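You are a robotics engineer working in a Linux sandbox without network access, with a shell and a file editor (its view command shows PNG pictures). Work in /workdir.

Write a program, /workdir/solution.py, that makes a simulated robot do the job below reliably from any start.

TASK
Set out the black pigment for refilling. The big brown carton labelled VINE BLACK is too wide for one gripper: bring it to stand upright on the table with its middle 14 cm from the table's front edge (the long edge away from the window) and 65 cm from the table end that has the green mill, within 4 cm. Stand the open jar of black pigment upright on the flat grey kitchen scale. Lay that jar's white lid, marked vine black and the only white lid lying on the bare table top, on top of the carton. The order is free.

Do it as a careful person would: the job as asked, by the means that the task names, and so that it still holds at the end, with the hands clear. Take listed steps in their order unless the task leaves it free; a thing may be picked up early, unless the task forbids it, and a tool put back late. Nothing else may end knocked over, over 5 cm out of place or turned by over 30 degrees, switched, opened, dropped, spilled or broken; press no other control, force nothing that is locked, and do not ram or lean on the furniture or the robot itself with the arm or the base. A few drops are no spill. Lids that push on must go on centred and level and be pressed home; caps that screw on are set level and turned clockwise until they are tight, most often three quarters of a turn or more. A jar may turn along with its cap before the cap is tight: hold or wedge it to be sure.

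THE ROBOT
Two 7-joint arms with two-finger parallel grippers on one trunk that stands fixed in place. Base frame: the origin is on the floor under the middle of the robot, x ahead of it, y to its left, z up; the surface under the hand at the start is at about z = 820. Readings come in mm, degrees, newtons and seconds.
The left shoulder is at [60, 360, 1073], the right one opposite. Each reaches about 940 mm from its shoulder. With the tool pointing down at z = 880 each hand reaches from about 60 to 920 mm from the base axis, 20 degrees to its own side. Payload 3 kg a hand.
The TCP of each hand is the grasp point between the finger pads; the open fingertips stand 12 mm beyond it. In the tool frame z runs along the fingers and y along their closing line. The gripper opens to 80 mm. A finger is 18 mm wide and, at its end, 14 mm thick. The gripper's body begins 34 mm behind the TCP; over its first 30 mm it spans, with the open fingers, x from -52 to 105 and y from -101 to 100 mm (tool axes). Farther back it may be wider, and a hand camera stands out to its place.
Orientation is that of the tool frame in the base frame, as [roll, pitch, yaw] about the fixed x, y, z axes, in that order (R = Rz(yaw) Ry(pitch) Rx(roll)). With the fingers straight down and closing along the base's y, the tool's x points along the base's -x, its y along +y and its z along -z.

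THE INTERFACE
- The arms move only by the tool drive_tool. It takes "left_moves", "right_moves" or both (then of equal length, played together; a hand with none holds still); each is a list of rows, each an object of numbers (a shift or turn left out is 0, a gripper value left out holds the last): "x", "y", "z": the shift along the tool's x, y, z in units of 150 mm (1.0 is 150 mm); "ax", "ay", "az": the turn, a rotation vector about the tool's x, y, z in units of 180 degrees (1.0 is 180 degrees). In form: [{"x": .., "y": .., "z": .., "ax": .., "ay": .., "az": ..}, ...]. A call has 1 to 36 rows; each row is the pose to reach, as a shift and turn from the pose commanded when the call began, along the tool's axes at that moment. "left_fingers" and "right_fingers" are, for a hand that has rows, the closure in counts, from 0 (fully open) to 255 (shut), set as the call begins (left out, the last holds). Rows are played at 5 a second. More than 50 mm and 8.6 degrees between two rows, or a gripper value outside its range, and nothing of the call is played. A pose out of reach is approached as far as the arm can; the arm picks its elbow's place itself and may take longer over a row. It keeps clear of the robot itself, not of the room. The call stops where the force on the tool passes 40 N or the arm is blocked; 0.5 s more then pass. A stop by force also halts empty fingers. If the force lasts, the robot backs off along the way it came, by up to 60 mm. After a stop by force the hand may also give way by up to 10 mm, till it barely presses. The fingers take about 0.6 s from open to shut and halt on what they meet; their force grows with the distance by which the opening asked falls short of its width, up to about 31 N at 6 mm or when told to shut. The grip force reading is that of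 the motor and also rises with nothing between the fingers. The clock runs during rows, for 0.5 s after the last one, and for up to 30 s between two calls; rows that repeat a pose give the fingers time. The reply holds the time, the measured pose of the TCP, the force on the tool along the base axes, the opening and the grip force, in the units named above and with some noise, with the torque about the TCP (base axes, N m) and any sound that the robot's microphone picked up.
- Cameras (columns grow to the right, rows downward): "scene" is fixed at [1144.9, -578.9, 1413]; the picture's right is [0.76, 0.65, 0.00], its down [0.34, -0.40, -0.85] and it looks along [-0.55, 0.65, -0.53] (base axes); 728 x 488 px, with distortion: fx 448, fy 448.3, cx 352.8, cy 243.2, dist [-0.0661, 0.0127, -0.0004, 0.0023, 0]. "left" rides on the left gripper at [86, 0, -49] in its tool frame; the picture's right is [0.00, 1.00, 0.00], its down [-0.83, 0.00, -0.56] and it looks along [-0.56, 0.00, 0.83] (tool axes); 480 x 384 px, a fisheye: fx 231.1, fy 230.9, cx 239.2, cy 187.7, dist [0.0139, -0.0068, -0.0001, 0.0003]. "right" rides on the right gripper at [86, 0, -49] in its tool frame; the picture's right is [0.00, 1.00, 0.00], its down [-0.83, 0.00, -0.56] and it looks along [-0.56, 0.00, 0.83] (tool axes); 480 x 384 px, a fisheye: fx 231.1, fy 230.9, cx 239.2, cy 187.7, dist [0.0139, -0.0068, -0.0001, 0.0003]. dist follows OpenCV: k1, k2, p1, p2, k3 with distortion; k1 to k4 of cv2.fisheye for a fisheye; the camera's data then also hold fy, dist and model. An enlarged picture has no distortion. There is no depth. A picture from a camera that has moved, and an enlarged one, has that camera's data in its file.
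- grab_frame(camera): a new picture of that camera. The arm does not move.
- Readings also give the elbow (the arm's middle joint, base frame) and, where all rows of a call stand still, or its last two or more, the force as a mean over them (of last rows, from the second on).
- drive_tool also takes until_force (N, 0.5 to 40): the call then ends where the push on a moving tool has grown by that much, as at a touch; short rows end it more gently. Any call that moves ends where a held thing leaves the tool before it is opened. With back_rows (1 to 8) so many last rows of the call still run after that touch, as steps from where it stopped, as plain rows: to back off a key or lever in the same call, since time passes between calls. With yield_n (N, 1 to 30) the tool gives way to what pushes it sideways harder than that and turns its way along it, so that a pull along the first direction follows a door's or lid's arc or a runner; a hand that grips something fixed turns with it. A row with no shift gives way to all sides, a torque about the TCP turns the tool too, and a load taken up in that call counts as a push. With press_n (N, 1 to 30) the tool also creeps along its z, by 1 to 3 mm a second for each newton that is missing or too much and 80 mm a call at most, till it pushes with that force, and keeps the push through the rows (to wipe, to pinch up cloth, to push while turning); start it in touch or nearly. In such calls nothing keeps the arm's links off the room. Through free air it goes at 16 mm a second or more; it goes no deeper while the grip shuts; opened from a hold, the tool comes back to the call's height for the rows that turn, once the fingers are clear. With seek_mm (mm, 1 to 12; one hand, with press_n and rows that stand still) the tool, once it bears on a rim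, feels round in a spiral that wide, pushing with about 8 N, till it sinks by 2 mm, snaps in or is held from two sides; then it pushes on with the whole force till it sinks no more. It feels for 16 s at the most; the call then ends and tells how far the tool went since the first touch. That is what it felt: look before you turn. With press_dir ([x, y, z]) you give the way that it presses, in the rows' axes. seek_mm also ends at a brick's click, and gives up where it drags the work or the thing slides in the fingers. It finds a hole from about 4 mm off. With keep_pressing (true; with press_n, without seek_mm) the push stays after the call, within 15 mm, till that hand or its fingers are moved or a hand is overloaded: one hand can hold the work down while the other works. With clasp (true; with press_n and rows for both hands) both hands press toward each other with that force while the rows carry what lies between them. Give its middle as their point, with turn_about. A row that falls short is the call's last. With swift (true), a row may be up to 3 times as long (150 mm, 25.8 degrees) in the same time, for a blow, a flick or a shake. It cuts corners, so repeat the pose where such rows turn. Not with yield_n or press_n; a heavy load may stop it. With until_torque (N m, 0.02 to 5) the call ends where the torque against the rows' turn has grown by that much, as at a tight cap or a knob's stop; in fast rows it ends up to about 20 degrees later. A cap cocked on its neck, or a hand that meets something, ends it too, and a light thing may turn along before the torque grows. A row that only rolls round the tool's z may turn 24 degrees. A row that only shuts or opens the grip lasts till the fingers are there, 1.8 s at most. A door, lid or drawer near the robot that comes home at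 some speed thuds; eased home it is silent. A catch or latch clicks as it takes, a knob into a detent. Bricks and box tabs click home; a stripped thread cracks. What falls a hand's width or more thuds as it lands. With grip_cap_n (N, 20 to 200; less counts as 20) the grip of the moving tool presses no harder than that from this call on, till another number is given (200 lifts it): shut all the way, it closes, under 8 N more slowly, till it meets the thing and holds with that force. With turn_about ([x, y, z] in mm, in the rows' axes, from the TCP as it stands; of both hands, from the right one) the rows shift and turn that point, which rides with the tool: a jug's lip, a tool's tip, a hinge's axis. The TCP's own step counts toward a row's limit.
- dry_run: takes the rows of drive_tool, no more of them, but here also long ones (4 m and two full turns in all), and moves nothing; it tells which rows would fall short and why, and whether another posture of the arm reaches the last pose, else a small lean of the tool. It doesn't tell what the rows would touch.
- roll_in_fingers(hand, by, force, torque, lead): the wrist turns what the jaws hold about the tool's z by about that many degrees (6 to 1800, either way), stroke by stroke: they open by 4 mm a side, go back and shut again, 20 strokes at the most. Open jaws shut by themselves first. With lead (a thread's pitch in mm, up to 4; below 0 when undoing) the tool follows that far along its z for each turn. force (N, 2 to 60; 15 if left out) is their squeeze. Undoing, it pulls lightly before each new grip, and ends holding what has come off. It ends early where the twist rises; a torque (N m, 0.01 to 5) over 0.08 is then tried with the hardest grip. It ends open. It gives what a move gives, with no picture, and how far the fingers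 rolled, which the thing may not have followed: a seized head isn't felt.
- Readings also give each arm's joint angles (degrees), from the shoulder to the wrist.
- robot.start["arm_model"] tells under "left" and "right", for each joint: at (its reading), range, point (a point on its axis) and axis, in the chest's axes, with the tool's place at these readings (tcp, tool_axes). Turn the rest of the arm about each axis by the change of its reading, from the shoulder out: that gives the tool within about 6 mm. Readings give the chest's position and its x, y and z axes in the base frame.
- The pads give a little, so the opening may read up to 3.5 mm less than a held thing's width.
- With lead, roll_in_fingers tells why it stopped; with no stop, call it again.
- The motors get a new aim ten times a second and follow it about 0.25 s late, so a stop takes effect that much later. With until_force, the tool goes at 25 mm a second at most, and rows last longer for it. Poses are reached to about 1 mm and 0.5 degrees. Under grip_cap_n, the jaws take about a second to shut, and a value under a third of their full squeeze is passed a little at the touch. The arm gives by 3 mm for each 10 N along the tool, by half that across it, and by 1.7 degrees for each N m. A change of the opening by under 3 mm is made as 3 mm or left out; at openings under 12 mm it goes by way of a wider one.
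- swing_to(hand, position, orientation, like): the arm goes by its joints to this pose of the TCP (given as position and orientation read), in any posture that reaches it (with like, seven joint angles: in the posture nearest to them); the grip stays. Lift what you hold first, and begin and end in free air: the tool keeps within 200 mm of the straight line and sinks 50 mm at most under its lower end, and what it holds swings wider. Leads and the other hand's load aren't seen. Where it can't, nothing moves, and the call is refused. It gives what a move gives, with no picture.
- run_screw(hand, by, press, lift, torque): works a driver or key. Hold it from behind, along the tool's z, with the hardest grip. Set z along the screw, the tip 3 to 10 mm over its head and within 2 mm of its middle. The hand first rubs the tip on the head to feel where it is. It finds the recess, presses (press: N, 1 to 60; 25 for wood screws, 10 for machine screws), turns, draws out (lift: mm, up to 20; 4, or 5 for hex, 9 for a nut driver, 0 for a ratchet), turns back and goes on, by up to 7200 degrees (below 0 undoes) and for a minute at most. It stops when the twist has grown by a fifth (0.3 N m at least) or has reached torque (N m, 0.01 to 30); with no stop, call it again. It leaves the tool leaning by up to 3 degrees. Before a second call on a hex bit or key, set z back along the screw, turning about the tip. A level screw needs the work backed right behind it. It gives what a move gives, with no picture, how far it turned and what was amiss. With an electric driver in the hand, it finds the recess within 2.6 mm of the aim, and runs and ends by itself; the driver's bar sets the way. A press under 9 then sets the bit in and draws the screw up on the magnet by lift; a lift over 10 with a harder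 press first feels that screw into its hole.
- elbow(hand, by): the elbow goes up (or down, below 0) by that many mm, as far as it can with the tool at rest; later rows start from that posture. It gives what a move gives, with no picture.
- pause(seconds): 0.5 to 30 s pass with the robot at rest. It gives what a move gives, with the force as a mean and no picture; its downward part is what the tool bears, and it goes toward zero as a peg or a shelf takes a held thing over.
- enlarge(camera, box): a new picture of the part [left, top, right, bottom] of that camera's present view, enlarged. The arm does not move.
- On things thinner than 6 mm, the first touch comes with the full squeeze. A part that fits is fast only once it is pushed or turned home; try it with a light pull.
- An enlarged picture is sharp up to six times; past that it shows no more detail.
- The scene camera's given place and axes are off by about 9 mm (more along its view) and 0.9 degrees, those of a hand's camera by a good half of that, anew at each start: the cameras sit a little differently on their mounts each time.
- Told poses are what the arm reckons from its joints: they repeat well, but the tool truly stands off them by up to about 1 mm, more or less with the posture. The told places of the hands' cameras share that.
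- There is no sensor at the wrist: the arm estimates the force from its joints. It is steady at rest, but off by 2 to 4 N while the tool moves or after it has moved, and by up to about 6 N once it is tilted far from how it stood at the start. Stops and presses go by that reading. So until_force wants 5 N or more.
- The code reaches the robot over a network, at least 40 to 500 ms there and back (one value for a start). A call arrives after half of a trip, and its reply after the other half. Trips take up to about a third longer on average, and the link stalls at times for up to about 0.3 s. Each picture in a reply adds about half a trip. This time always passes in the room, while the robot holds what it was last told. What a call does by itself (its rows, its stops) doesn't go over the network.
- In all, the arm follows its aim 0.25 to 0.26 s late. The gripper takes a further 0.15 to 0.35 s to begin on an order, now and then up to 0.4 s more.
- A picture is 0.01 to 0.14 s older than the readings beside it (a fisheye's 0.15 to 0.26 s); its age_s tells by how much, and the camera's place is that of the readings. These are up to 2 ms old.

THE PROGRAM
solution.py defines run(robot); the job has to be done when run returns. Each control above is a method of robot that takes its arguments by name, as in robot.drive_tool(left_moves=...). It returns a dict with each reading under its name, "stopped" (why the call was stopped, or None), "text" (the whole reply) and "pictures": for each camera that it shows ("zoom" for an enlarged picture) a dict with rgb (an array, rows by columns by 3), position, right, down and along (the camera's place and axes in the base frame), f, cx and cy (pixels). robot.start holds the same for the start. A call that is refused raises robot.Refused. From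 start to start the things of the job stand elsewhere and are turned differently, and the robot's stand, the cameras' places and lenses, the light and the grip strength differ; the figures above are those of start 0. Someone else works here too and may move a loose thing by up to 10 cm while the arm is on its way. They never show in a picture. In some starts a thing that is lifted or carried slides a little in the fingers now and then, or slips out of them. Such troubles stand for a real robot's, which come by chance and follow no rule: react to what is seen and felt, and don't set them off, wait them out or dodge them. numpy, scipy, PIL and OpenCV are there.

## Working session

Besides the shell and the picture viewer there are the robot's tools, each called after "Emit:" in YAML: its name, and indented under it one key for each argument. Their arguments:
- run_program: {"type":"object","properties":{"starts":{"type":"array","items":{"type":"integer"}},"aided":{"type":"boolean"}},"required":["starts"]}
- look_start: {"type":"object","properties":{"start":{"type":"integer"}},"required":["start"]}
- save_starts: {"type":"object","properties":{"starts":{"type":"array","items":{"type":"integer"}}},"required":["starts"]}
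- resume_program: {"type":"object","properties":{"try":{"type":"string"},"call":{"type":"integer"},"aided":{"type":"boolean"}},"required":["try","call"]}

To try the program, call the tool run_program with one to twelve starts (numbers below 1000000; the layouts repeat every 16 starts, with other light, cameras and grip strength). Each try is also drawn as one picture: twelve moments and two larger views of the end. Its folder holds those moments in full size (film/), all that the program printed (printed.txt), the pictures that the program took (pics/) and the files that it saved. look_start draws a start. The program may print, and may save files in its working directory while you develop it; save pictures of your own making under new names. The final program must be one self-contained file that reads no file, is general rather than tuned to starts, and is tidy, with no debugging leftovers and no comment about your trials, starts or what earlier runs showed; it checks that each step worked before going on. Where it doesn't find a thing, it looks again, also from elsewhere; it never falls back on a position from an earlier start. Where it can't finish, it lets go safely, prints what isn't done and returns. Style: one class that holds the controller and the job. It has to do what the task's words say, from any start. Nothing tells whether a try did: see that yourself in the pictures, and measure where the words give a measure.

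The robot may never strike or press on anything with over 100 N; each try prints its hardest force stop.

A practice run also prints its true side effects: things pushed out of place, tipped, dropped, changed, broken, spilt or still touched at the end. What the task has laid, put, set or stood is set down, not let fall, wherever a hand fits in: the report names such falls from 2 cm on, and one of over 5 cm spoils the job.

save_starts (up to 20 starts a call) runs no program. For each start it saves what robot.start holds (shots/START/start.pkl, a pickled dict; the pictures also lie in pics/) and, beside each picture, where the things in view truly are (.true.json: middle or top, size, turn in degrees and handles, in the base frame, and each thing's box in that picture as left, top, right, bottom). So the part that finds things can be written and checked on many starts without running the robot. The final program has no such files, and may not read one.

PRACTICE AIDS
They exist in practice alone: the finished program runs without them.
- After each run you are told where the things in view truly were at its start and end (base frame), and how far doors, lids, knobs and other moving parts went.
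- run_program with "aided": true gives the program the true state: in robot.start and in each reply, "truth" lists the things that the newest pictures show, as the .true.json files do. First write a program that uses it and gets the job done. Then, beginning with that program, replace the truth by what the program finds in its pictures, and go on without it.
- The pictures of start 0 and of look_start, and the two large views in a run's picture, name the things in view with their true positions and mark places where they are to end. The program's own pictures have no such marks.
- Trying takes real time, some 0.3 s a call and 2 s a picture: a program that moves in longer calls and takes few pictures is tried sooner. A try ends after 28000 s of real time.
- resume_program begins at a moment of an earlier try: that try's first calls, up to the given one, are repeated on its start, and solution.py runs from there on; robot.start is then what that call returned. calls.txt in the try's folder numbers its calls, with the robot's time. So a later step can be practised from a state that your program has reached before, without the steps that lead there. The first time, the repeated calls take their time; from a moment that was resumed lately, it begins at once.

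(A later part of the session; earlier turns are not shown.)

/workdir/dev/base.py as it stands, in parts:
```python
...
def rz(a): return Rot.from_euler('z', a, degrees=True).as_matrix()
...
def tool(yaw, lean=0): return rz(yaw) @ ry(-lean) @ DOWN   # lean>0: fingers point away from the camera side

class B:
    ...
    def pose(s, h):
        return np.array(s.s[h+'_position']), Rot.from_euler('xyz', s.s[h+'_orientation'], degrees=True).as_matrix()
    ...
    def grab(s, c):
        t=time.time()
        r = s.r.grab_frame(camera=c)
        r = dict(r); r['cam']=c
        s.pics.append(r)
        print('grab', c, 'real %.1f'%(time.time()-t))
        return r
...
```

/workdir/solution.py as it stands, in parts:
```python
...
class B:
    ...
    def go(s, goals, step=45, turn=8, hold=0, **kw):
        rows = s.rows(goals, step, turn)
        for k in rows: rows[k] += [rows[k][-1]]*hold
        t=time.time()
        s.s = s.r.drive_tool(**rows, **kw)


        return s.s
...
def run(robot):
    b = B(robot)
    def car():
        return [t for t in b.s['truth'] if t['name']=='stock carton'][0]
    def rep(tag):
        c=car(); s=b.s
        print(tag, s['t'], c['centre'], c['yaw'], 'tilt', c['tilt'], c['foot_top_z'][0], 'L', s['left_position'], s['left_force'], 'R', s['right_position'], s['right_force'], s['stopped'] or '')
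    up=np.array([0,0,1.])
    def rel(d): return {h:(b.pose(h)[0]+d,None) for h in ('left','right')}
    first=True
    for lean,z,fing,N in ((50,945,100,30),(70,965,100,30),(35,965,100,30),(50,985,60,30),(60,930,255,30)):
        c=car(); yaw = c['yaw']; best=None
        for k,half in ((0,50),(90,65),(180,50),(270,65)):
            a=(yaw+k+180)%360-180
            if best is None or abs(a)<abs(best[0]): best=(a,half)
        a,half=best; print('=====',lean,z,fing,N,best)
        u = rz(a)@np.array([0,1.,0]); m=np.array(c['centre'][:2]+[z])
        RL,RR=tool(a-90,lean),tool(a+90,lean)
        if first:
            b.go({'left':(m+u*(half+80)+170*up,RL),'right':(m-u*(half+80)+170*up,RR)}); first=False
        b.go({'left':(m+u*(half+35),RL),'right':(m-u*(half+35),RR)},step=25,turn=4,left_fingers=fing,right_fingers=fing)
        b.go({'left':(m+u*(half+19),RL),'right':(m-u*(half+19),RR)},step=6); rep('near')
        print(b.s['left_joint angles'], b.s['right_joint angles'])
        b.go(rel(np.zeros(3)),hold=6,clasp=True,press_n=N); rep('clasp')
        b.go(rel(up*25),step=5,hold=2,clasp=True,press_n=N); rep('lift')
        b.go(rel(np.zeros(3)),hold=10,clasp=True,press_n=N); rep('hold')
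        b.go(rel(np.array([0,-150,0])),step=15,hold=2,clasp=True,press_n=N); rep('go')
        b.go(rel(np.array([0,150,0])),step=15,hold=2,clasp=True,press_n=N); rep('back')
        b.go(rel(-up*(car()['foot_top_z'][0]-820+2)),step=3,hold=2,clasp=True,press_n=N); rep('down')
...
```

```bash
cd /workdir; head -32 runs/004_start3/printed.txt
```

```text
===== 50 945 100 30 (-10.0, 50)
near 8.2 [554.0, 265.0, 921.0] 152.0 tilt 7 820.0 L [601.0, 308.5, 1023.7] [0.0, 4.2, 2.2] R [563.0, 103.6, 986.4] [-0.7, 0.1, -2.5] stopped in row 5 (left hand): the force on the tool passed its limit at 55 N (the readings are from after the stop); the commanded pose is now the measured one
[3.3, 13.9, -14.0, 112.8, 49.3, 84.3, -130.5] [33.1, 20.1, 8.4, 113.2, 80.0, 27.2, -108.4]
clasp 10.6 [551.0, 250.0, 923.0] 151.0 tilt 12 820.0 L [594.7, 284.5, 1029.8] [-2.2, 2.9, 2.6] R [569.2, 136.4, 992.4] [-0.5, -0.3, -2.6] stopped in row 7 (left hand): the force on the tool passed its limit at 41 N (the readings are from after the stop); the commanded pose is now the measured one
lift 12.8 [557.0, 267.0, 915.0] 155.0 tilt 0 820.0 L [587.9, 247.1, 1044.8] [0.1, -0.2, -3.2] R [575.1, 172.3, 1026.0] [-0.8, -1.0, -2.5] 
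hold 15.8 [557.0, 267.0, 915.0] 155.0 tilt 0 820.0 L [588.8, 230.1, 1040.1] [7.7, 21.4, -0.3] R [585.3, 205.3, 1033.8] [-9.4, -25.4, -6.9] 
go 19.0 [537.0, 186.0, 916.0] 102.0 tilt 1 820.0 L [583.9, 77.2, 1042.7] [7.4, 19.4, -0.1] R [580.8, 52.4, 1036.3] [-1.5, -23.7, -6.1] 
back 22.4 [538.0, 186.0, 915.0] 102.0 tilt 0 820.0 L [572.9, 238.9, 1045.2] [9.2, 21.4, 2.5] R [570.3, 213.9, 1038.6] [-5.9, -26.8, -7.3] 
down 23.9 [538.0, 187.0, 915.0] 102.0 tilt 0 820.0 L [572.6, 237.8, 1031.2] [6.2, 19.3, 11.3] R [570.2, 213.1, 1024.8] [-6.7, -27.1, 3.0] 
free 26.1 [538.0, 186.0, 915.0] 102.0 tilt 0 820.0 L [573.5, 254.1, 1023.1] [0.6, -2.4, -2.5] R [563.0, 195.2, 1024.9] [-0.1, 1.7, 1.1] 
===== 70 965 100 30 (12.0, 65)
near 29.8 [537.0, 183.0, 915.0] 102.0 tilt 0 820.0 L [547.6, 265.9, 996.1] [1.9, -1.4, -3.3] R [561.5, 146.5, 1023.7] [-1.0, -1.7, 1.1] stopped in row 7 (right hand): the force on the tool passed its limit at 46 N (the readings are from after the stop); the commanded pose is now the measured one
[2.1, 4.6, -9.8, 133.7, 67.3, 73.3, -136.7] [22.2, 23.7, 18.5, 106.5, 83.4, 41.1, -119.4]
clasp 31.1 [536.0, 182.0, 915.0] 103.0 tilt 0 820.0 L [548.0, 262.2, 996.1] [-1.7, -0.5, -3.4] R [561.4, 152.4, 1023.7] [-0.5, -2.1, -0.2] stopped in row 3 (right hand): the force on the tool passed its limit at 40 N (the readings are from after the stop); the commanded pose is now the measured one
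lift 33.6 [538.0, 167.0, 923.0] 105.0 tilt 8 820.0 L [552.7, 229.5, 1031.1] [-6.0, 19.4, -5.9] R [561.9, 183.3, 1037.8] [-2.0, -21.6, -0.3] 
hold 36.6 [539.0, 166.0, 924.0] 106.0 tilt 8 820.0 L [553.1, 228.3, 1032.0] [-8.3, 26.9, -7.4] R [563.3, 183.3, 1037.0] [-0.3, -31.3, 2.7] 
go 40.0 [539.0, 26.0, 926.0] 105.0 tilt 11 820.0 L [554.1, 82.1, 1036.6] [-10.7, 26.1, 3.0] R [562.8, 36.5, 1038.9] [5.3, -14.5, 12.3] 
back 43.4 [522.0, 160.0, 915.0] 119.0 tilt 0 820.0 L [555.9, 220.3, 1032.2] [0.4, 19.4, -3.4] R [561.6, 191.0, 1033.1] [-0.3, -28.9, 2.8] 
down 44.8 [522.0, 160.0, 915.0] 119.0 tilt 0 820.0 L [556.6, 219.4, 1023.6] [-2.2, 30.2, 6.7] R [562.8, 190.2, 1024.2] [-0.4, -28.6, 9.7] 
free 47.0 [522.0, 160.0, 915.0] 119.0 tilt 0 820.0 L [549.2, 233.2, 1023.4] [-0.3, -5.4, 7.0] R [561.0, 175.3, 1023.5] [-0.7, 0.0, 7.6] 
===== 35 965 100 30 (29.0, 65)
near 50.6 [522.0, 137.0, 915.0] 122.0 tilt 0 820.0 L [517.6, 237.0, 1001.3] [-1.6, -1.5, -2.8] R [558.0, 150.2, 1024.6] [-2.6, -1.3, -1.8] stopped in row 7 (right hand): the force on the tool passed its limit at 50 N (the readings are from after the stop); the commanded pose is now the measured one
[5.8, -8.1, -3.2, 145.3, 68.5, 51.9, -121.7] [24.3, 25.7, 15.9, 100.5, 59.8, 47.7, -106.3]
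clasp 52.9 [526.0, 131.0, 915.0] 121.0 tilt 0 820.0 L [530.1, 217.7, 1005.9] [-8.2, 21.7, -10.7] R [550.6, 172.6, 1025.0] [1.4, -15.7, 15.1] 
lift 55.3 [526.0, 134.0, 916.0] 121.0 tilt 1 820.0 L [537.5, 203.3, 1035.6] [-11.1, 23.5, -10.4] R [550.1, 177.9, 1039.7] [9.6, -29.8, 1.8] 
hold 58.3 [527.0, 134.0, 915.0] 122.0 tilt 0 820.0 L [538.1, 202.3, 1036.5] [-8.7, 21.7, -8.0] R [551.0, 177.0, 1040.5] [8.3, -31.5, 5.2] 
go 61.5 [529.0, 72.0, 915.0] 122.0 tilt 0 820.0 L [537.1, 48.1, 1035.7] [-14.3, 27.9, -7.6] R [549.0, 22.7, 1040.0] [12.9, -26.2, 1.1] 
back 64.7 [515.0, 122.0, 915.0] 139.0 tilt 0 820.0 L [543.0, 205.5, 1040.3] [-10.2, 24.9, -9.6] R [555.5, 180.4, 1044.8] [8.0, -29.2, 4.1] 
down 66.1 [515.0, 122.0, 915.0] 139.0 tilt 0 820.0 L [543.6, 205.1, 1023.3] [-9.5, 23.7, 0.1] R [556.0, 180.1, 1027.4] [9.7, -26.4, 9.1] 
free 68.1 [514.0, 123.0, 915.0] 140.0 tilt 0 820.0 L [529.7, 220.7, 1022.2] [-1.8, -3.1, -5.0] R [558.0, 169.9, 1024.9] [-2.6, 0.3, 6.9] 
===== 50 985 60 30 (-40.0, 50)
near 72.7 [510.0, 120.0, 915.0] 137.0 tilt 0 820.0 L [551.7, 193.0, 997.8] [0.3, -3.9, -4.5] R [497.6, 100.3, 1024.7] [0.4, -0.5, 0.5] stopped in row 8 (right hand): the force on the tool passed its limit at 47 N (the readings are from after the stop); the commanded pose is now the measured one
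```

View /workdir/runs/004_start3/film.png

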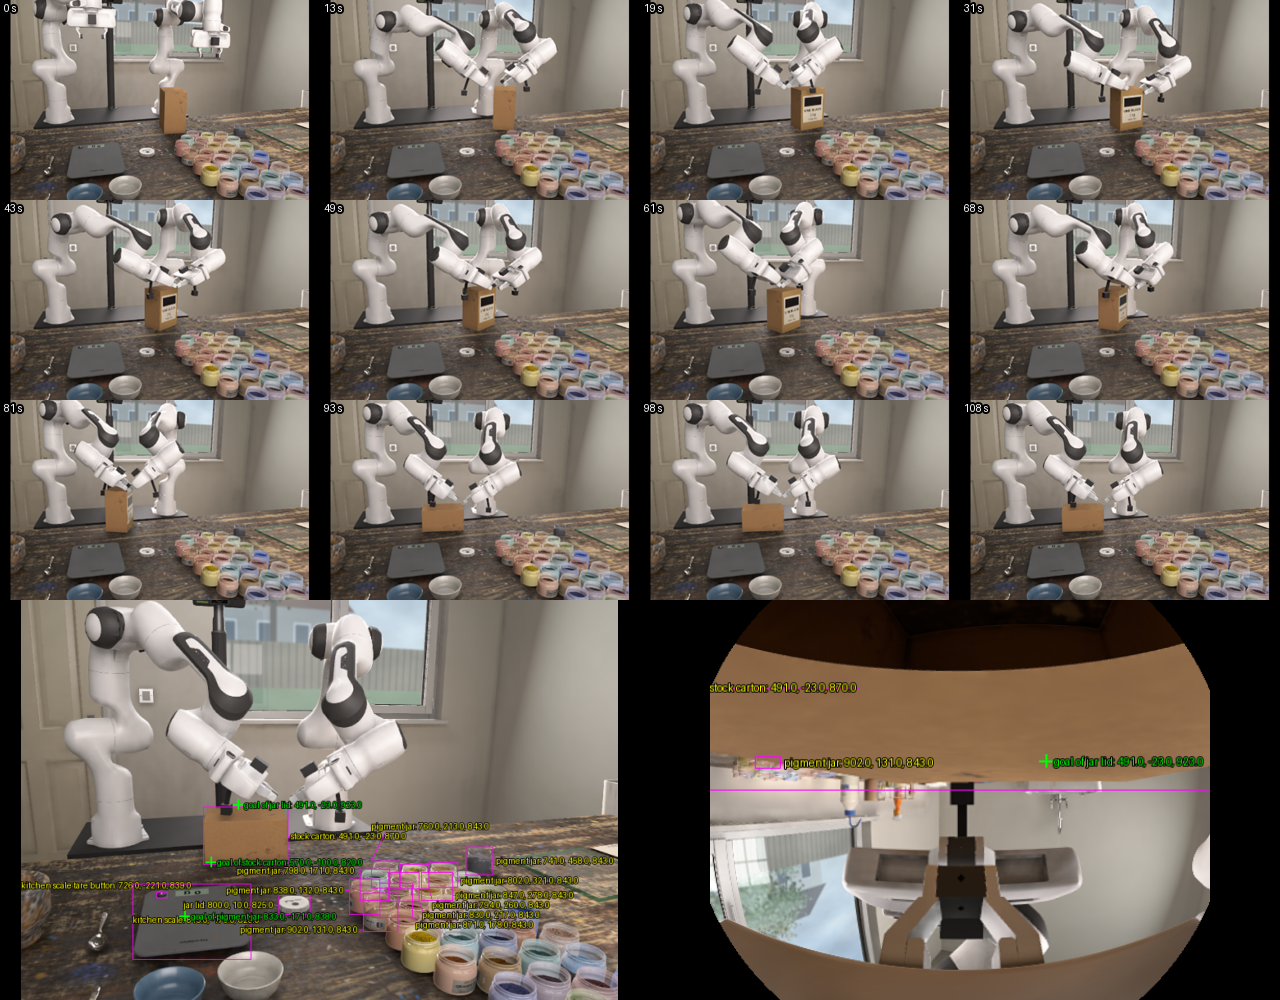

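```bash
cd /workdir; python3 - <<'E'
s=open('solution.py').read()
s=s.replace("    first=True\n","    first=True\n    rep('start')\n")
s=s.replace("((50,945,100,30),","((50,945,100,30),(50,945,100,30),")
s=s.replace("RR)}); first=False\n","RR)}); first=False; rep('above'); b.go(rel(-up*60)); rep('above2'); continue\n")
s=s.replace("s['stopped'] or '')\n","s['stopped'] or '')\n        if s['stopped']: raise SystemExit\n")
open('solution.py','w').write(s)
E
```

```text
(no output)
```

Emit:
run_program:
  starts: [3]
  aided: true

```text
start 3: the program ran to its end; ended at 60 s after 26 calls; force stops 1, the hardest at 40 N; side effects: carton vine black is still touched; picture: runs/005_start3/film.png
truly, at the start (base frame, mm): stock carton middle [580.0, 195.0, 915.0], turned 170.0 degrees; table front top [555.0, 250.0, 820.0], turned -90.0 degrees; pigment jar middle [741.0, 458.0, 843.0], turned -163.0 degrees; kitchen scale pan top [833.0, -171.0, 838.0], turned -93.0 degrees; jar lid middle [800.0, 10.0, 825.0], turned -90.0 degrees; pigment jar middle [802.0, 321.0, 843.0], turned -170.0 degrees; pigment jar middle [760.0, 213.0, 843.0], turned 85.0 degrees; pigment jar middle [794.0, 260.0, 843.0], turned -70.0 degrees
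truly, at the end (base frame, mm): stock carton middle [549.0, 197.0, 917.0], turned 170.0 degrees; table front top [555.0, 250.0, 820.0], turned -90.0 degrees; pigment jar middle [741.0, 458.0, 843.0], turned -163.0 degrees; kitchen scale pan top [833.0, -171.0, 838.0], turned -93.0 degrees; jar lid middle [800.0, 10.0, 825.0], turned -90.0 degrees; pigment jar middle [760.0, 213.0, 843.0], turned 85.0 degrees; pigment jar middle [794.0, 260.0, 843.0], turned -70.0 degrees; pigment jar middle [802.0, 321.0, 843.0], turned -170.0 degrees; pigment jar middle [798.0, 171.0, 843.0], turned 170.0 degrees; pigment jar middle [830.0, 217.0, 843.0], turned -110.0 degrees; pigment jar middle [847.0, 278.0, 843.0], turned -80.0 degrees; pigment jar middle [838.0, 132.0, 843.0], turned -50.0 degrees; pigment jar middle [858.0, 336.0, 843.0], turned 170.0 degrees; pigment jar middle [871.0, 178.0, 843.0], turned -70.0 degrees; pigment jar middle [885.0, 233.0, 843.0], turned -150.0 degrees; pigment jar middle [903.0, 287.0, 843.0], turned -50.0 degrees
truly, parts that move: kitchen scale tare button slides from 0 (shut) to 2 (open) mm: -0 at the start, -0 to -0 on the way, -0 at the end
] [-6.3, -22.1, -5.3] 
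down 23.1 [580.0, 196.0, 915.0] 170.0 tilt 0 820.0 L [589.8, 259.6, 969.5] [3.0, 26.4, -5.7] R [572.3, 130.6, 965.9] [-10.6, -32.8, -1.3] 
free 25.4 [580.0, 195.0, 915.0] 170.0 tilt 0 820.0 L [592.6, 273.6, 967.7] [0.1, -3.7, -3.6] R [565.1, 115.4, 966.7] [0.6, 1.5, -1.3] 
===== 70 965 100 30 (-10.0, 50)
near 28.9 [580.0, 195.0, 915.0] 170.0 tilt 0 820.0 L [592.4, 262.9, 965.2] [-2.0, -3.8, -4.8] R [568.1, 126.6, 965.4] [-1.0, -2.0, -1.5] 
[-2.7, 22.8, -6.9, 115.6, 64.5, 88.8, -142.1] [24.5, 26.4, 15.2, 110.9, 111.0, 38.5, -140.6]
clasp 31.1 [581.0, 196.0, 915.0] 170.0 tilt 0 820.0 L [592.3, 259.5, 964.8] [6.7, 26.2, -7.0] R [571.3, 132.0, 965.4] [-12.8, -31.6, 2.2] 
lift 33.5 [581.0, 200.0, 933.0] 171.0 tilt 4 834.0 L [592.7, 260.5, 986.7] [9.2, 27.9, -13.3] R [572.2, 132.7, 981.7] [-10.0, -31.2, -13.6] 
hold 36.5 [581.0, 200.0, 933.0] 171.0 tilt 4 834.0 L [592.7, 260.1, 986.6] [9.4, 27.2, -13.4] R [572.3, 132.3, 982.1] [-9.9, -30.1, -13.4] 
go 39.9 [572.0, 52.0, 930.0] 171.0 tilt 11 821.0 L [592.3, 109.6, 987.9] [7.0, 26.8, -14.2] R [571.0, -17.8, 981.1] [-5.9, -29.6, -14.0] 
back 43.3 [569.0, 198.0, 927.0] 170.0 tilt 12 820.0 L [590.7, 259.9, 987.2] [4.3, 19.2, -10.4] R [571.5, 131.8, 984.9] [-5.9, -25.7, -6.8] 
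down 44.7 [569.0, 198.0, 927.0] 171.0 tilt 12 820.0 L [590.8, 260.0, 987.1] [6.0, 25.9, -6.5] R [572.0, 131.9, 984.9] [-9.5, -33.6, -2.1] 
free 47.0 [549.0, 201.0, 915.0] 170.0 tilt 0 820.0 L [592.5, 272.4, 987.9] [-0.2, -6.2, -4.5] R [564.7, 117.8, 987.7] [-0.5, 0.5, -2.2] 
===== 35 965 100 30 (-10.0, 50)
near 51.1 [549.0, 201.0, 915.0] 170.0 tilt 0 820.0 L [561.1, 269.2, 964.0] [-1.8, -2.3, -0.2] R [536.7, 132.9, 964.6] [-0.9, -0.5, -1.5] 
[5.1, 6.3, -4.8, 129.0, 41.7, 59.6, -126.1] [41.4, 22.2, 4.6, 112.6, 48.9, 23.1, -76.8]
clasp 53.3 [549.0, 201.0, 915.0] 170.0 tilt 0 820.0 L [560.9, 264.2, 966.0] [2.8, 28.4, -2.7] R [543.5, 137.0, 963.1] [-8.1, -32.9, -2.3] 
lift 55.7 [550.0, 202.0, 915.0] 170.0 tilt 0 820.0 L [562.3, 265.2, 991.4] [1.7, 29.3, -4.9] R [544.2, 137.8, 988.6] [-7.3, -31.4, -4.0] 
hold 58.7 [550.0, 202.0, 915.0] 170.0 tilt 0 820.0 L [562.3, 265.2, 991.4] [1.6, 29.5, -4.9] R [544.3, 137.8, 988.6] [-7.7, -31.7, -3.0] 
go 60.0 [549.0, 197.0, 917.0] 170.0 tilt 2 820.0 L [563.1, 256.6, 994.8] [-0.8, 3.2, -1.3] R [542.9, 128.2, 988.6] [-1.8, 0.3, -1.1] stopped in row 3 (left hand): the force on the tool passed its limit at 40 N (the readings are from after the stop); the commanded pose is now the measured one
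```

```bash
cd /workdir; head -14 runs/005_start3/printed.txt; cat runs/004_start3/calls.txt | cut -c1-300 | head -5
```

```text
start 0.0 [580.0, 195.0, 915.0] 170.0 tilt 0 820.0 L [553.2, 391.0, 1167.5] [0.0, 0.0, 0.0] R [495.4, -152.5, 1244.1] [0.0, 0.0, 0.0] 
===== 50 945 100 30 (-10.0, 50)
above 3.5 [580.0, 195.0, 915.0] 170.0 tilt 0 820.0 L [602.1, 322.8, 1115.1] [-2.6, -2.0, -3.8] R [557.6, 67.0, 1115.3] [-0.7, -0.4, -0.6] 
above2 4.7 [580.0, 195.0, 915.0] 170.0 tilt 0 820.0 L [602.1, 322.7, 1055.0] [0.2, -3.3, -3.2] R [557.4, 66.4, 1055.7] [-1.1, -0.8, -1.7] 
===== 50 945 100 30 (-10.0, 50)
near 7.9 [580.0, 195.0, 915.0] 170.0 tilt 0 820.0 L [591.5, 263.2, 945.2] [-1.1, -1.9, -4.3] R [568.8, 126.7, 944.8] [-0.7, -0.5, -2.4] 
[6.7, 17.2, -10.9, 120.1, 55.1, 71.7, -136.3] [34.3, 27.2, 9.1, 108.2, 83.2, 25.1, -112.2]
clasp 10.1 [582.0, 197.0, 915.0] 171.0 tilt 0 820.0 L [592.9, 261.0, 946.0] [7.5, 27.0, -7.1] R [572.4, 132.0, 945.4] [-15.3, -32.9, 1.5] 
lift 12.3 [583.0, 198.0, 934.0] 171.0 tilt 4 836.0 L [593.4, 261.0, 967.8] [7.4, 28.0, -11.1] R [573.1, 132.2, 962.0] [-11.0, -29.3, -14.6] 
hold 15.3 [583.0, 198.0, 934.0] 171.0 tilt 4 836.0 L [593.5, 260.7, 968.3] [8.0, 27.1, -11.4] R [573.1, 132.0, 962.0] [-10.8, -29.5, -14.6] 
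go 18.5 [577.0, 51.0, 927.0] 171.0 tilt 10 820.0 L [590.7, 109.9, 969.0] [2.9, 25.4, -12.2] R [572.3, -19.6, 964.9] [-6.9, -28.0, -6.9] 
back 21.7 [579.0, 195.0, 915.0] 170.0 tilt 0 820.0 L [589.4, 259.3, 969.5] [0.0, 17.0, -8.4] R [571.4, 130.6, 965.8] [-6.3, -22.1, -5.3] 
down 23.1 [580.0, 196.0, 915.0] 170.0 tilt 0 820.0 L [589.8, 259.6, 969.5] [3.0, 26.4, -5.7] R [572.3, 130.6, 965.9] [-10.6, -32.8, -1.3] 
free 25.4 [580.0, 195.0, 915.0] 170.0 tilt 0 820.0 L [592.6, 273.6, 967.7] [0.1, -3.7, -3.6] R [565.1, 115.4, 966.7] [0.6, 1.5, -1.3] 
1 3.5 s drive_tool
2 6.6 s drive_tool
3 8.2 s drive_tool
4 10.6 s drive_tool
5 12.8 s drive_tool
```

```bash
cd /workdir; cat dev/base.py | sed -e "s/^        print('go'.*//" -e "s/^        for h in goals: print.*//" > dev/baseq.py; cp dev/baseq.py solution.py; cat >> solution.py <<'E'

def run(robot):
    b = B(robot)
    def car():
        return [t for t in b.s['truth'] if t['name']=='stock carton'][0]
    def rep(tag):
        c=car(); s=b.s
        print(tag, s['t'], c['centre'], c['yaw'], 'tilt', c['tilt'], c['foot_top_z'][0], 'L', s['left_position'], s['left_force'], 'R', s['right_position'], s['right_force'], s['left_width'], s['stopped'] or '')
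        if s['stopped']: raise SystemExit
    up=np.array([0,0,1.])
    def rel(d): return {h:(b.pose(h)[0]+d,None) for h in ('left','right')}
    first=True
    for lean,z,fing,N in ((50,965,100,12),(50,965,100,12),(70,950,100,12),(80,950,100,12),(90,950,100,12),(90,950,255,12)):
        c=car(); yaw = c['yaw']; best=None
        for k,half in ((0,50),(90,65),(180,50),(270,65)):
            a=(yaw+k+180)%360-180
            if best is None or abs(a)<abs(best[0]): best=(a,half)
        a,half=best; print('=====',lean,z,fing,N,best)
        u = rz(a)@np.array([0,1.,0]); m=np.array(c['centre'][:2]+[z])
        RL,RR=tool(a+90,-lean),tool(a-90,-lean)
        if first:
            b.go({'left':(m+u*(half+90)+150*up,RL),'right':(m-u*(half+90)+150*up,RR)}); first=False; rep('above'); b.grab('left'); b.go(rel(-up*70)); rep('above2'); continue
        b.go({'left':(m+u*(half+45),RL),'right':(m-u*(half+45),RR)},step=25,turn=4,left_fingers=fing,right_fingers=fing)
        b.go({'left':(m+u*(half+17),RL),'right':(m-u*(half+17),RR)},step=6); rep('near')
        print(b.s['left_joint angles'], b.s['right_joint angles'])
        b.go(rel(np.zeros(3)),hold=6,clasp=True,press_n=N); rep('clasp')
        b.go(rel(up*10),step=2,hold=2,clasp=True,press_n=N); rep('lift')
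        b.go(rel(-up*10),step=2,hold=2,clasp=True,press_n=N); rep('down')
        if lean in (50,90): b.grab('left')
        b.go({'left':(b.pose('left')[0]+u*40,None),'right':(b.pose('right')[0]-u*40,None)},step=8); rep('free')
    robot.enlarge(camera='left',box=[170,210,310,350])
E
```

```text
(no output)
```

Emit:
run_program:
  starts: [9]
  aided: true

```text
start 9: the program ran to its end; ended at 15 s after 8 calls; force stops 1, the hardest at 40 N; side effects: carton vine black is still touched; picture: runs/006_start9/film.png
truly, at the start (base frame, mm): stock carton middle [606.0, 67.0, 915.0], turned 177.0 degrees; table front top [555.0, 250.0, 820.0], turned -90.0 degrees; pigment jar middle [784.0, 467.0, 843.0], turned -42.0 degrees; kitchen scale pan top [833.0, -171.0, 838.0], turned -93.0 degrees; jar lid middle [800.0, 10.0, 825.0], turned -90.0 degrees; pigment jar middle [802.0, 321.0, 843.0], turned -170.0 degrees; pigment jar middle [760.0, 213.0, 843.0], turned 85.0 degrees; pigment jar middle [794.0, 260.0, 843.0], turned -70.0 degrees; kitchen scale tare button middle [726.0, -220.0, 839.0], slid to -0.0 (shut 0.0, open 2.0); pigment jar middle [847.0, 278.0, 843.0], turned -80.0 degrees; pigment jar middle [858.0, 336.0, 843.0], turned 170.0 degrees; pigment jar middle [830.0, 217.0, 843.0], turned -110.0 degrees; pigment jar middle [798.0, 171.0, 843.0], turned 170.0 degrees
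truly, at the end (base frame, mm): stock carton middle [605.0, 67.0, 915.0], turned 177.0 degrees; table front top [555.0, 250.0, 820.0], turned -90.0 degrees; pigment jar middle [784.0, 467.0, 843.0], turned -42.0 degrees; kitchen scale pan top [833.0, -171.0, 838.0], turned -93.0 degrees; jar lid middle [800.0, 10.0, 825.0], turned -90.0 degrees; pigment jar middle [760.0, 213.0, 843.0], turned 85.0 degrees; pigment jar middle [798.0, 171.0, 843.0], turned 170.0 degrees; pigment jar middle [794.0, 260.0, 843.0], turned -70.0 degrees; pigment jar middle [838.0, 132.0, 843.0], turned -50.0 degrees; pigment jar middle [830.0, 217.0, 843.0], turned -110.0 degrees; kitchen scale tare button middle [726.0, -220.0, 839.0], slid to -0.0 (shut 0.0, open 2.0); pigment jar middle [871.0, 178.0, 843.0], turned -70.0 degrees; pigment jar middle [802.0, 321.0, 843.0], turned -170.0 degrees; kitchen scale middle [815.0, -170.0, 829.0], turned -93.0 degrees; pigment jar middle [847.0, 278.0, 843.0], turned -80.0 degrees; pigment jar middle [902.0, 132.0, 843.0], turned 10.0 degrees
truly, parts that move: kitchen scale tare button slides from 0 (shut) to 2 (open) mm: -0 at the start, -0 to -0 on the way, -0 at the end
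===== 50 965 100 12 (-3.0, 50)
above 3.2 [606.0, 67.0, 915.0] 177.0 tilt 0 820.0 L [613.0, 206.6, 1115.2] [0.8, -0.3, -1.4] R [598.5, -73.4, 1114.7] [3.3, 1.4, 0.9] 80.0 
grab left real 2.0
above2 4.4 [606.0, 67.0, 915.0] 177.0 tilt 0 820.0 L [614.2, 207.1, 1045.3] [0.5, -2.4, -0.2] R [598.8, -73.2, 1045.0] [3.6, 2.1, 0.5] 80.0 
===== 50 965 100 12 (-3.0, 50)
near 8.8 [606.0, 67.0, 915.0] 177.0 tilt 0 820.0 L [609.6, 134.5, 964.5] [0.3, -0.9, -1.1] R [602.7, 0.0, 965.4] [3.4, 0.6, 1.2] 49.0 
[6.5, 16.2, 5.0, 119.6, 62.6, 56.8, 55.5] [17.2, 19.8, 10.7, 115.9, 71.9, 40.6, 63.3]
clasp 10.8 [606.0, 67.0, 915.0] 177.0 tilt 0 820.0 L [610.8, 132.2, 965.9] [-0.4, 10.7, 0.2] R [604.5, 1.5, 965.6] [-2.2, -12.7, 1.2] 49.4 
lift 12.8 [605.0, 68.0, 917.0] 177.0 tilt 2 820.0 L [610.8, 132.7, 971.7] [1.2, 11.2, -11.6] R [605.2, 2.2, 971.1] [3.2, -12.5, -8.6] 49.0 
down 14.6 [605.0, 67.0, 915.0] 177.0 tilt 0 820.0 L [611.0, 132.7, 968.8] [-0.7, 0.2, 1.6] R [604.3, 1.7, 968.3] [3.3, 1.8, 2.3] 49.0 stopped in row 6 (right hand): the force on the tool passed its limit at 40 N (the readings are from after the stop); the commanded pose is now the measured one
```

```bash
cd /workdir; head -26 runs/006_start9/printed.txt
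```

```text
===== 50 965 100 12 (-3.0, 50)
above 3.2 [606.0, 67.0, 915.0] 177.0 tilt 0 820.0 L [613.0, 206.6, 1115.2] [0.8, -0.3, -1.4] R [598.5, -73.4, 1114.7] [3.3, 1.4, 0.9] 80.0 
grab left real 2.0
above2 4.4 [606.0, 67.0, 915.0] 177.0 tilt 0 820.0 L [614.2, 207.1, 1045.3] [0.5, -2.4, -0.2] R [598.8, -73.2, 1045.0] [3.6, 2.1, 0.5] 80.0 
===== 50 965 100 12 (-3.0, 50)
near 8.8 [606.0, 67.0, 915.0] 177.0 tilt 0 820.0 L [609.6, 134.5, 964.5] [0.3, -0.9, -1.1] R [602.7, 0.0, 965.4] [3.4, 0.6, 1.2] 49.0 
[6.5, 16.2, 5.0, 119.6, 62.6, 56.8, 55.5] [17.2, 19.8, 10.7, 115.9, 71.9, 40.6, 63.3]
clasp 10.8 [606.0, 67.0, 915.0] 177.0 tilt 0 820.0 L [610.8, 132.2, 965.9] [-0.4, 10.7, 0.2] R [604.5, 1.5, 965.6] [-2.2, -12.7, 1.2] 49.4 
lift 12.8 [605.0, 68.0, 917.0] 177.0 tilt 2 820.0 L [610.8, 132.7, 971.7] [1.2, 11.2, -11.6] R [605.2, 2.2, 971.1] [3.2, -12.5, -8.6] 49.0 
down 14.6 [605.0, 67.0, 915.0] 177.0 tilt 0 820.0 L [611.0, 132.7, 968.8] [-0.7, 0.2, 1.6] R [604.3, 1.7, 968.3] [3.3, 1.8, 2.3] 49.0 stopped in row 6 (right hand): the force on the tool passed its limit at 40 N (the readings are from after the stop); the commanded pose is now the measured one
```

```bash
cd /workdir; cp dev/baseq.py solution.py; cat >> solution.py <<'E'

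def run(robot):
    b = B(robot)
    def car():
        return [t for t in b.s['truth'] if t['name']=='stock carton'][0]
    log=open('log.txt','w')
    def rep(tag):
        c=car(); s=b.s
        print(tag, s['t'], c['centre'], c['yaw'], 'tilt', c['tilt'], c['foot_top_z'][0], 'L', s['left_position'][2], s['left_force'], 'R', s['right_position'][2], s['right_force'], 'gap %.1f'%np.linalg.norm(b.pose('left')[0]-b.pose('right')[0]), (s['stopped'] or '')[:110], file=log, flush=True)
        if s['stopped'] and 'limit' in s['stopped'] and tag!='down': raise SystemExit
    up=np.array([0,0,1.])
    def rel(d): return {h:(b.pose(h)[0]+d,None) for h in ('left','right')}
    def smooth(d,n,**kw):
        rows={}
        for h in ('left','right'):
            t=b.pose(h)[1].T@np.array(d,float)
            rows[h+'_moves']=[dict(zip('xyz',map(float,t/150*(1-np.cos(np.pi*min(k,n)/n))/2))) for k in range(1,n+3)]
        b.s=robot.drive_tool(**rows,**kw)
    first=True
    for lean,z,fing,N in ((55,950,100,22),(55,950,100,22),(75,950,100,27)):
        c=car(); yaw = c['yaw']; best=None
        for k,half in ((0,50),(90,65),(180,50),(270,65)):
            a=(yaw+k+180)%360-180
            if best is None or abs(a)<abs(best[0]): best=(a,half)
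        a,half=best; print('=====',lean,z,fing,N,best,file=log)
        u = rz(a)@np.array([0,1.,0]); m=np.array(c['centre'][:2]+[z])
        RL,RR=tool(a+90,-lean),tool(a-90,-lean)
        if first:
            b.go({'left':(m+u*(half+90)+150*up,RL),'right':(m-u*(half+90)+150*up,RR)}); first=False; rep('above'); b.go(rel(-up*60)); rep('above2'); continue
        b.go({'left':(m+u*(half+45),RL),'right':(m-u*(half+45),RR)},step=25,turn=4,left_fingers=fing,right_fingers=fing,until_force=10); rep('beside')
        b.go({'left':(m+u*(half+19),RL),'right':(m-u*(half+19),RR)},step=6); rep('near')
        print(b.s['left_joint angles'], b.s['right_joint angles'],file=log)
        b.go(rel(np.zeros(3)),hold=6,clasp=True,press_n=N); rep('clasp')
        smooth(up*20,6,clasp=True,press_n=N); rep('lift')
        smooth([0,-150,0],30,clasp=True,press_n=N); rep('slow')
        smooth([0,150,0],12,clasp=True,press_n=N); rep('fast')
        b.go(rel(-up*24),step=2,hold=2,clasp=True,press_n=N,until_force=8); rep('down')
        b.go({'left':(b.pose('left')[0]+u*40,None),'right':(b.pose('right')[0]-u*40,None)},step=8); rep('free')
E
```

```text
(no output)
```

Emit:
run_program:
  starts: [9,2,8]
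  aided: true

```text
start 9: the program ran to its end; ended at 49 s after 18 calls; force stops 0; side effects: none; picture: runs/007_start9/film.png
truly, at the start (base frame, mm): stock carton middle [606.0, 67.0, 915.0], turned 177.0 degrees; table front top [555.0, 250.0, 820.0], turned -90.0 degrees; pigment jar middle [784.0, 467.0, 843.0], turned -42.0 degrees; kitchen scale pan top [833.0, -171.0, 838.0], turned -93.0 degrees; jar lid middle [800.0, 10.0, 825.0], turned -90.0 degrees; pigment jar middle [802.0, 321.0, 843.0], turned -170.0 degrees; pigment jar middle [760.0, 213.0, 843.0], turned 85.0 degrees; pigment jar middle [794.0, 260.0, 843.0], turned -70.0 degrees; kitchen scale tare button middle [726.0, -220.0, 839.0], slid to -0.0 (shut 0.0, open 2.0); pigment jar middle [847.0, 278.0, 843.0], turned -80.0 degrees; pigment jar middle [858.0, 336.0, 843.0], turned 170.0 degrees; pigment jar middle [830.0, 217.0, 843.0], turned -110.0 degrees; pigment jar middle [798.0, 171.0, 843.0], turned 170.0 degrees
truly, at the end (base frame, mm): stock carton middle [598.0, 64.0, 915.0], turned 177.0 degrees; table front top [555.0, 250.0, 820.0], turned -90.0 degrees; pigment jar middle [784.0, 467.0, 843.0], turned -42.0 degrees; kitchen scale pan top [833.0, -171.0, 838.0], turned -93.0 degrees; jar lid middle [800.0, 10.0, 825.0], turned -90.0 degrees; pigment jar middle [760.0, 213.0, 843.0], turned 85.0 degrees; pigment jar middle [798.0, 171.0, 843.0], turned 170.0 degrees; pigment jar middle [794.0, 260.0, 843.0], turned -70.0 degrees; kitchen scale tare button middle [726.0, -220.0, 839.0], slid to -0.0 (shut 0.0, open 2.0); pigment jar middle [830.0, 217.0, 843.0], turned -110.0 degrees; pigment jar middle [838.0, 132.0, 843.0], turned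 -50.0 degrees; pigment jar middle [802.0, 321.0, 843.0], turned -170.0 degrees; kitchen scale middle [815.0, -170.0, 829.0], turned -93.0 degrees; pigment jar middle [871.0, 178.0, 843.0], turned -70.0 degrees; pigment jar middle [847.0, 278.0, 843.0], turned -80.0 degrees; pigment jar middle [885.0, 233.0, 843.0], turned -150.0 degrees
truly, parts that move: kitchen scale tare button slides from 0 (shut) to 2 (open) mm: -0 at the start, -0 to -0 on the way, -0 at the end

start 2: the program ran to its end; ended at 54 s after 18 calls; force stops 0; side effects: none; picture: runs/007_start2/film.png
truly, at the start (base frame, mm): stock carton middle [555.0, 122.0, 915.0], turned -125.0 degrees; table front top [505.0, 250.0, 820.0], turned -90.0 degrees; pigment jar middle [729.0, 465.0, 843.0], turned 18.0 degrees; kitchen scale pan top [783.0, -171.0, 838.0], turned -93.0 degrees; jar lid middle [750.0, 10.0, 825.0], turned -90.0 degrees; kitchen scale tare button middle [676.0, -221.0, 839.0], slid to -0.0 (shut 0.0, open 2.0); pigment jar middle [710.0, 213.0, 843.0], turned 85.0 degrees; pigment jar middle [744.0, 260.0, 843.0], turned -70.0 degrees; pigment jar middle [752.0, 321.0, 843.0], turned -170.0 degrees
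truly, at the end (base frame, mm): stock carton middle [563.0, 117.0, 915.0], turned -125.0 degrees; table front top [505.0, 250.0, 820.0], turned -90.0 degrees; pigment jar middle [729.0, 465.0, 843.0], turned 18.0 degrees; kitchen scale pan top [783.0, -171.0, 838.0], turned -93.0 degrees; jar lid middle [750.0, 10.0, 825.0], turned -90.0 degrees; pigment jar middle [710.0, 213.0, 843.0], turned 85.0 degrees; pigment jar middle [744.0, 260.0, 843.0], turned -70.0 degrees; pigment jar middle [748.0, 171.0, 843.0], turned 170.0 degrees; pigment jar middle [780.0, 217.0, 843.0], turned -110.0 degrees; pigment jar middle [752.0, 321.0, 843.0], turned -170.0 degrees; pigment jar middle [797.0, 278.0, 843.0], turned -80.0 degrees; pigment jar middle [788.0, 132.0, 843.0], turned -50.0 degrees; pigment jar middle [821.0, 178.0, 843.0], turned -70.0 degrees; pigment jar middle [835.0, 233.0, 843.0], turned -150.0 degrees; pigment jar middle [808.0, 336.0, 843.0], turned 170.0 degrees; pigment jar middle [853.0, 287.0, 843.0], turned -50.0 degrees
truly, parts that move: kitchen scale tare button slides from 0 (shut) to 2 (open) mm: -0 at the start, -0 to -0 on the way, -0 at the end

start 8: the program ran to its end; ended at 52 s after 18 calls; force stops 0; side effects: none; picture: runs/007_start8/film.png
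truly, at the start (base frame, mm): stock carton middle [490.0, 82.0, 915.0], turned 12.0 degrees; table front top [455.0, 250.0, 820.0], turned -90.0 degrees; pigment jar middle [688.0, 426.0, 843.0], turned 7.0 degrees; kitchen scale pan top [733.0, -171.0, 838.0], turned -93.0 degrees; jar lid middle [700.0, 10.0, 825.0], turned -90.0 degrees; kitchen scale tare button middle [626.0, -221.0, 839.0], slid to -0.0 (shut 0.0, open 2.0); pigment jar middle [660.0, 213.0, 843.0], turned 85.0 degrees; pigment jar middle [694.0, 260.0, 843.0], turned -70.0 degrees; pigment jar middle [698.0, 171.0, 843.0], turned 170.0 degrees; kitchen scale middle [715.0, -170.0, 829.0], turned -93.0 degrees; pigment jar middle [702.0, 321.0, 843.0], turned -170.0 degrees; pigment jar middle [730.0, 217.0, 843.0], turned -110.0 degrees; teaspoon middle [710.0, -315.0, 827.0], turned 2.0 degrees; pigment jar middle [747.0, 278.0, 843.0], turned -80.0 degrees; mortar middle [700.0, -450.0, 865.0], turned -90.0 degrees; pigment jar middle [738.0, 132.0, 843.0], turned -50.0 degrees
truly, at the end (base frame, mm): stock carton middle [492.0, 71.0, 915.0], turned 12.0 degrees; table front top [455.0, 250.0, 820.0], turned -90.0 degrees; pigment jar middle [688.0, 426.0, 843.0], turned 7.0 degrees; kitchen scale pan top [733.0, -171.0, 838.0], turned -93.0 degrees; jar lid middle [700.0, 10.0, 825.0], turned -90.0 degrees; pigment jar middle [660.0, 213.0, 843.0], turned 85.0 degrees; kitchen scale tare button middle [626.0, -221.0, 839.0], slid to -0.0 (shut 0.0, open 2.0); pigment jar middle [698.0, 171.0, 843.0], turned 170.0 degrees; pigment jar middle [694.0, 260.0, 843.0], turned -70.0 degrees; kitchen scale middle [715.0, -170.0, 829.0], turned -93.0 degrees; pigment jar middle [730.0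, 217.0, 843.0], turned -110.0 degrees; pigment jar middle [738.0, 132.0, 843.0], turned -50.0 degrees; pigment jar middle [702.0, 321.0, 843.0], turned -170.0 degrees; pigment jar middle [747.0, 278.0, 843.0], turned -80.0 degrees; pigment jar middle [771.0, 178.0, 843.0], turned -70.0 degrees; pigment jar middle [785.0, 233.0, 843.0], turned -150.0 degrees
truly, parts that move: kitchen scale tare button slides from 0 (shut) to 2 (open) mm: -0 at the start, -0 to -0 on the way, -0 at the end
```

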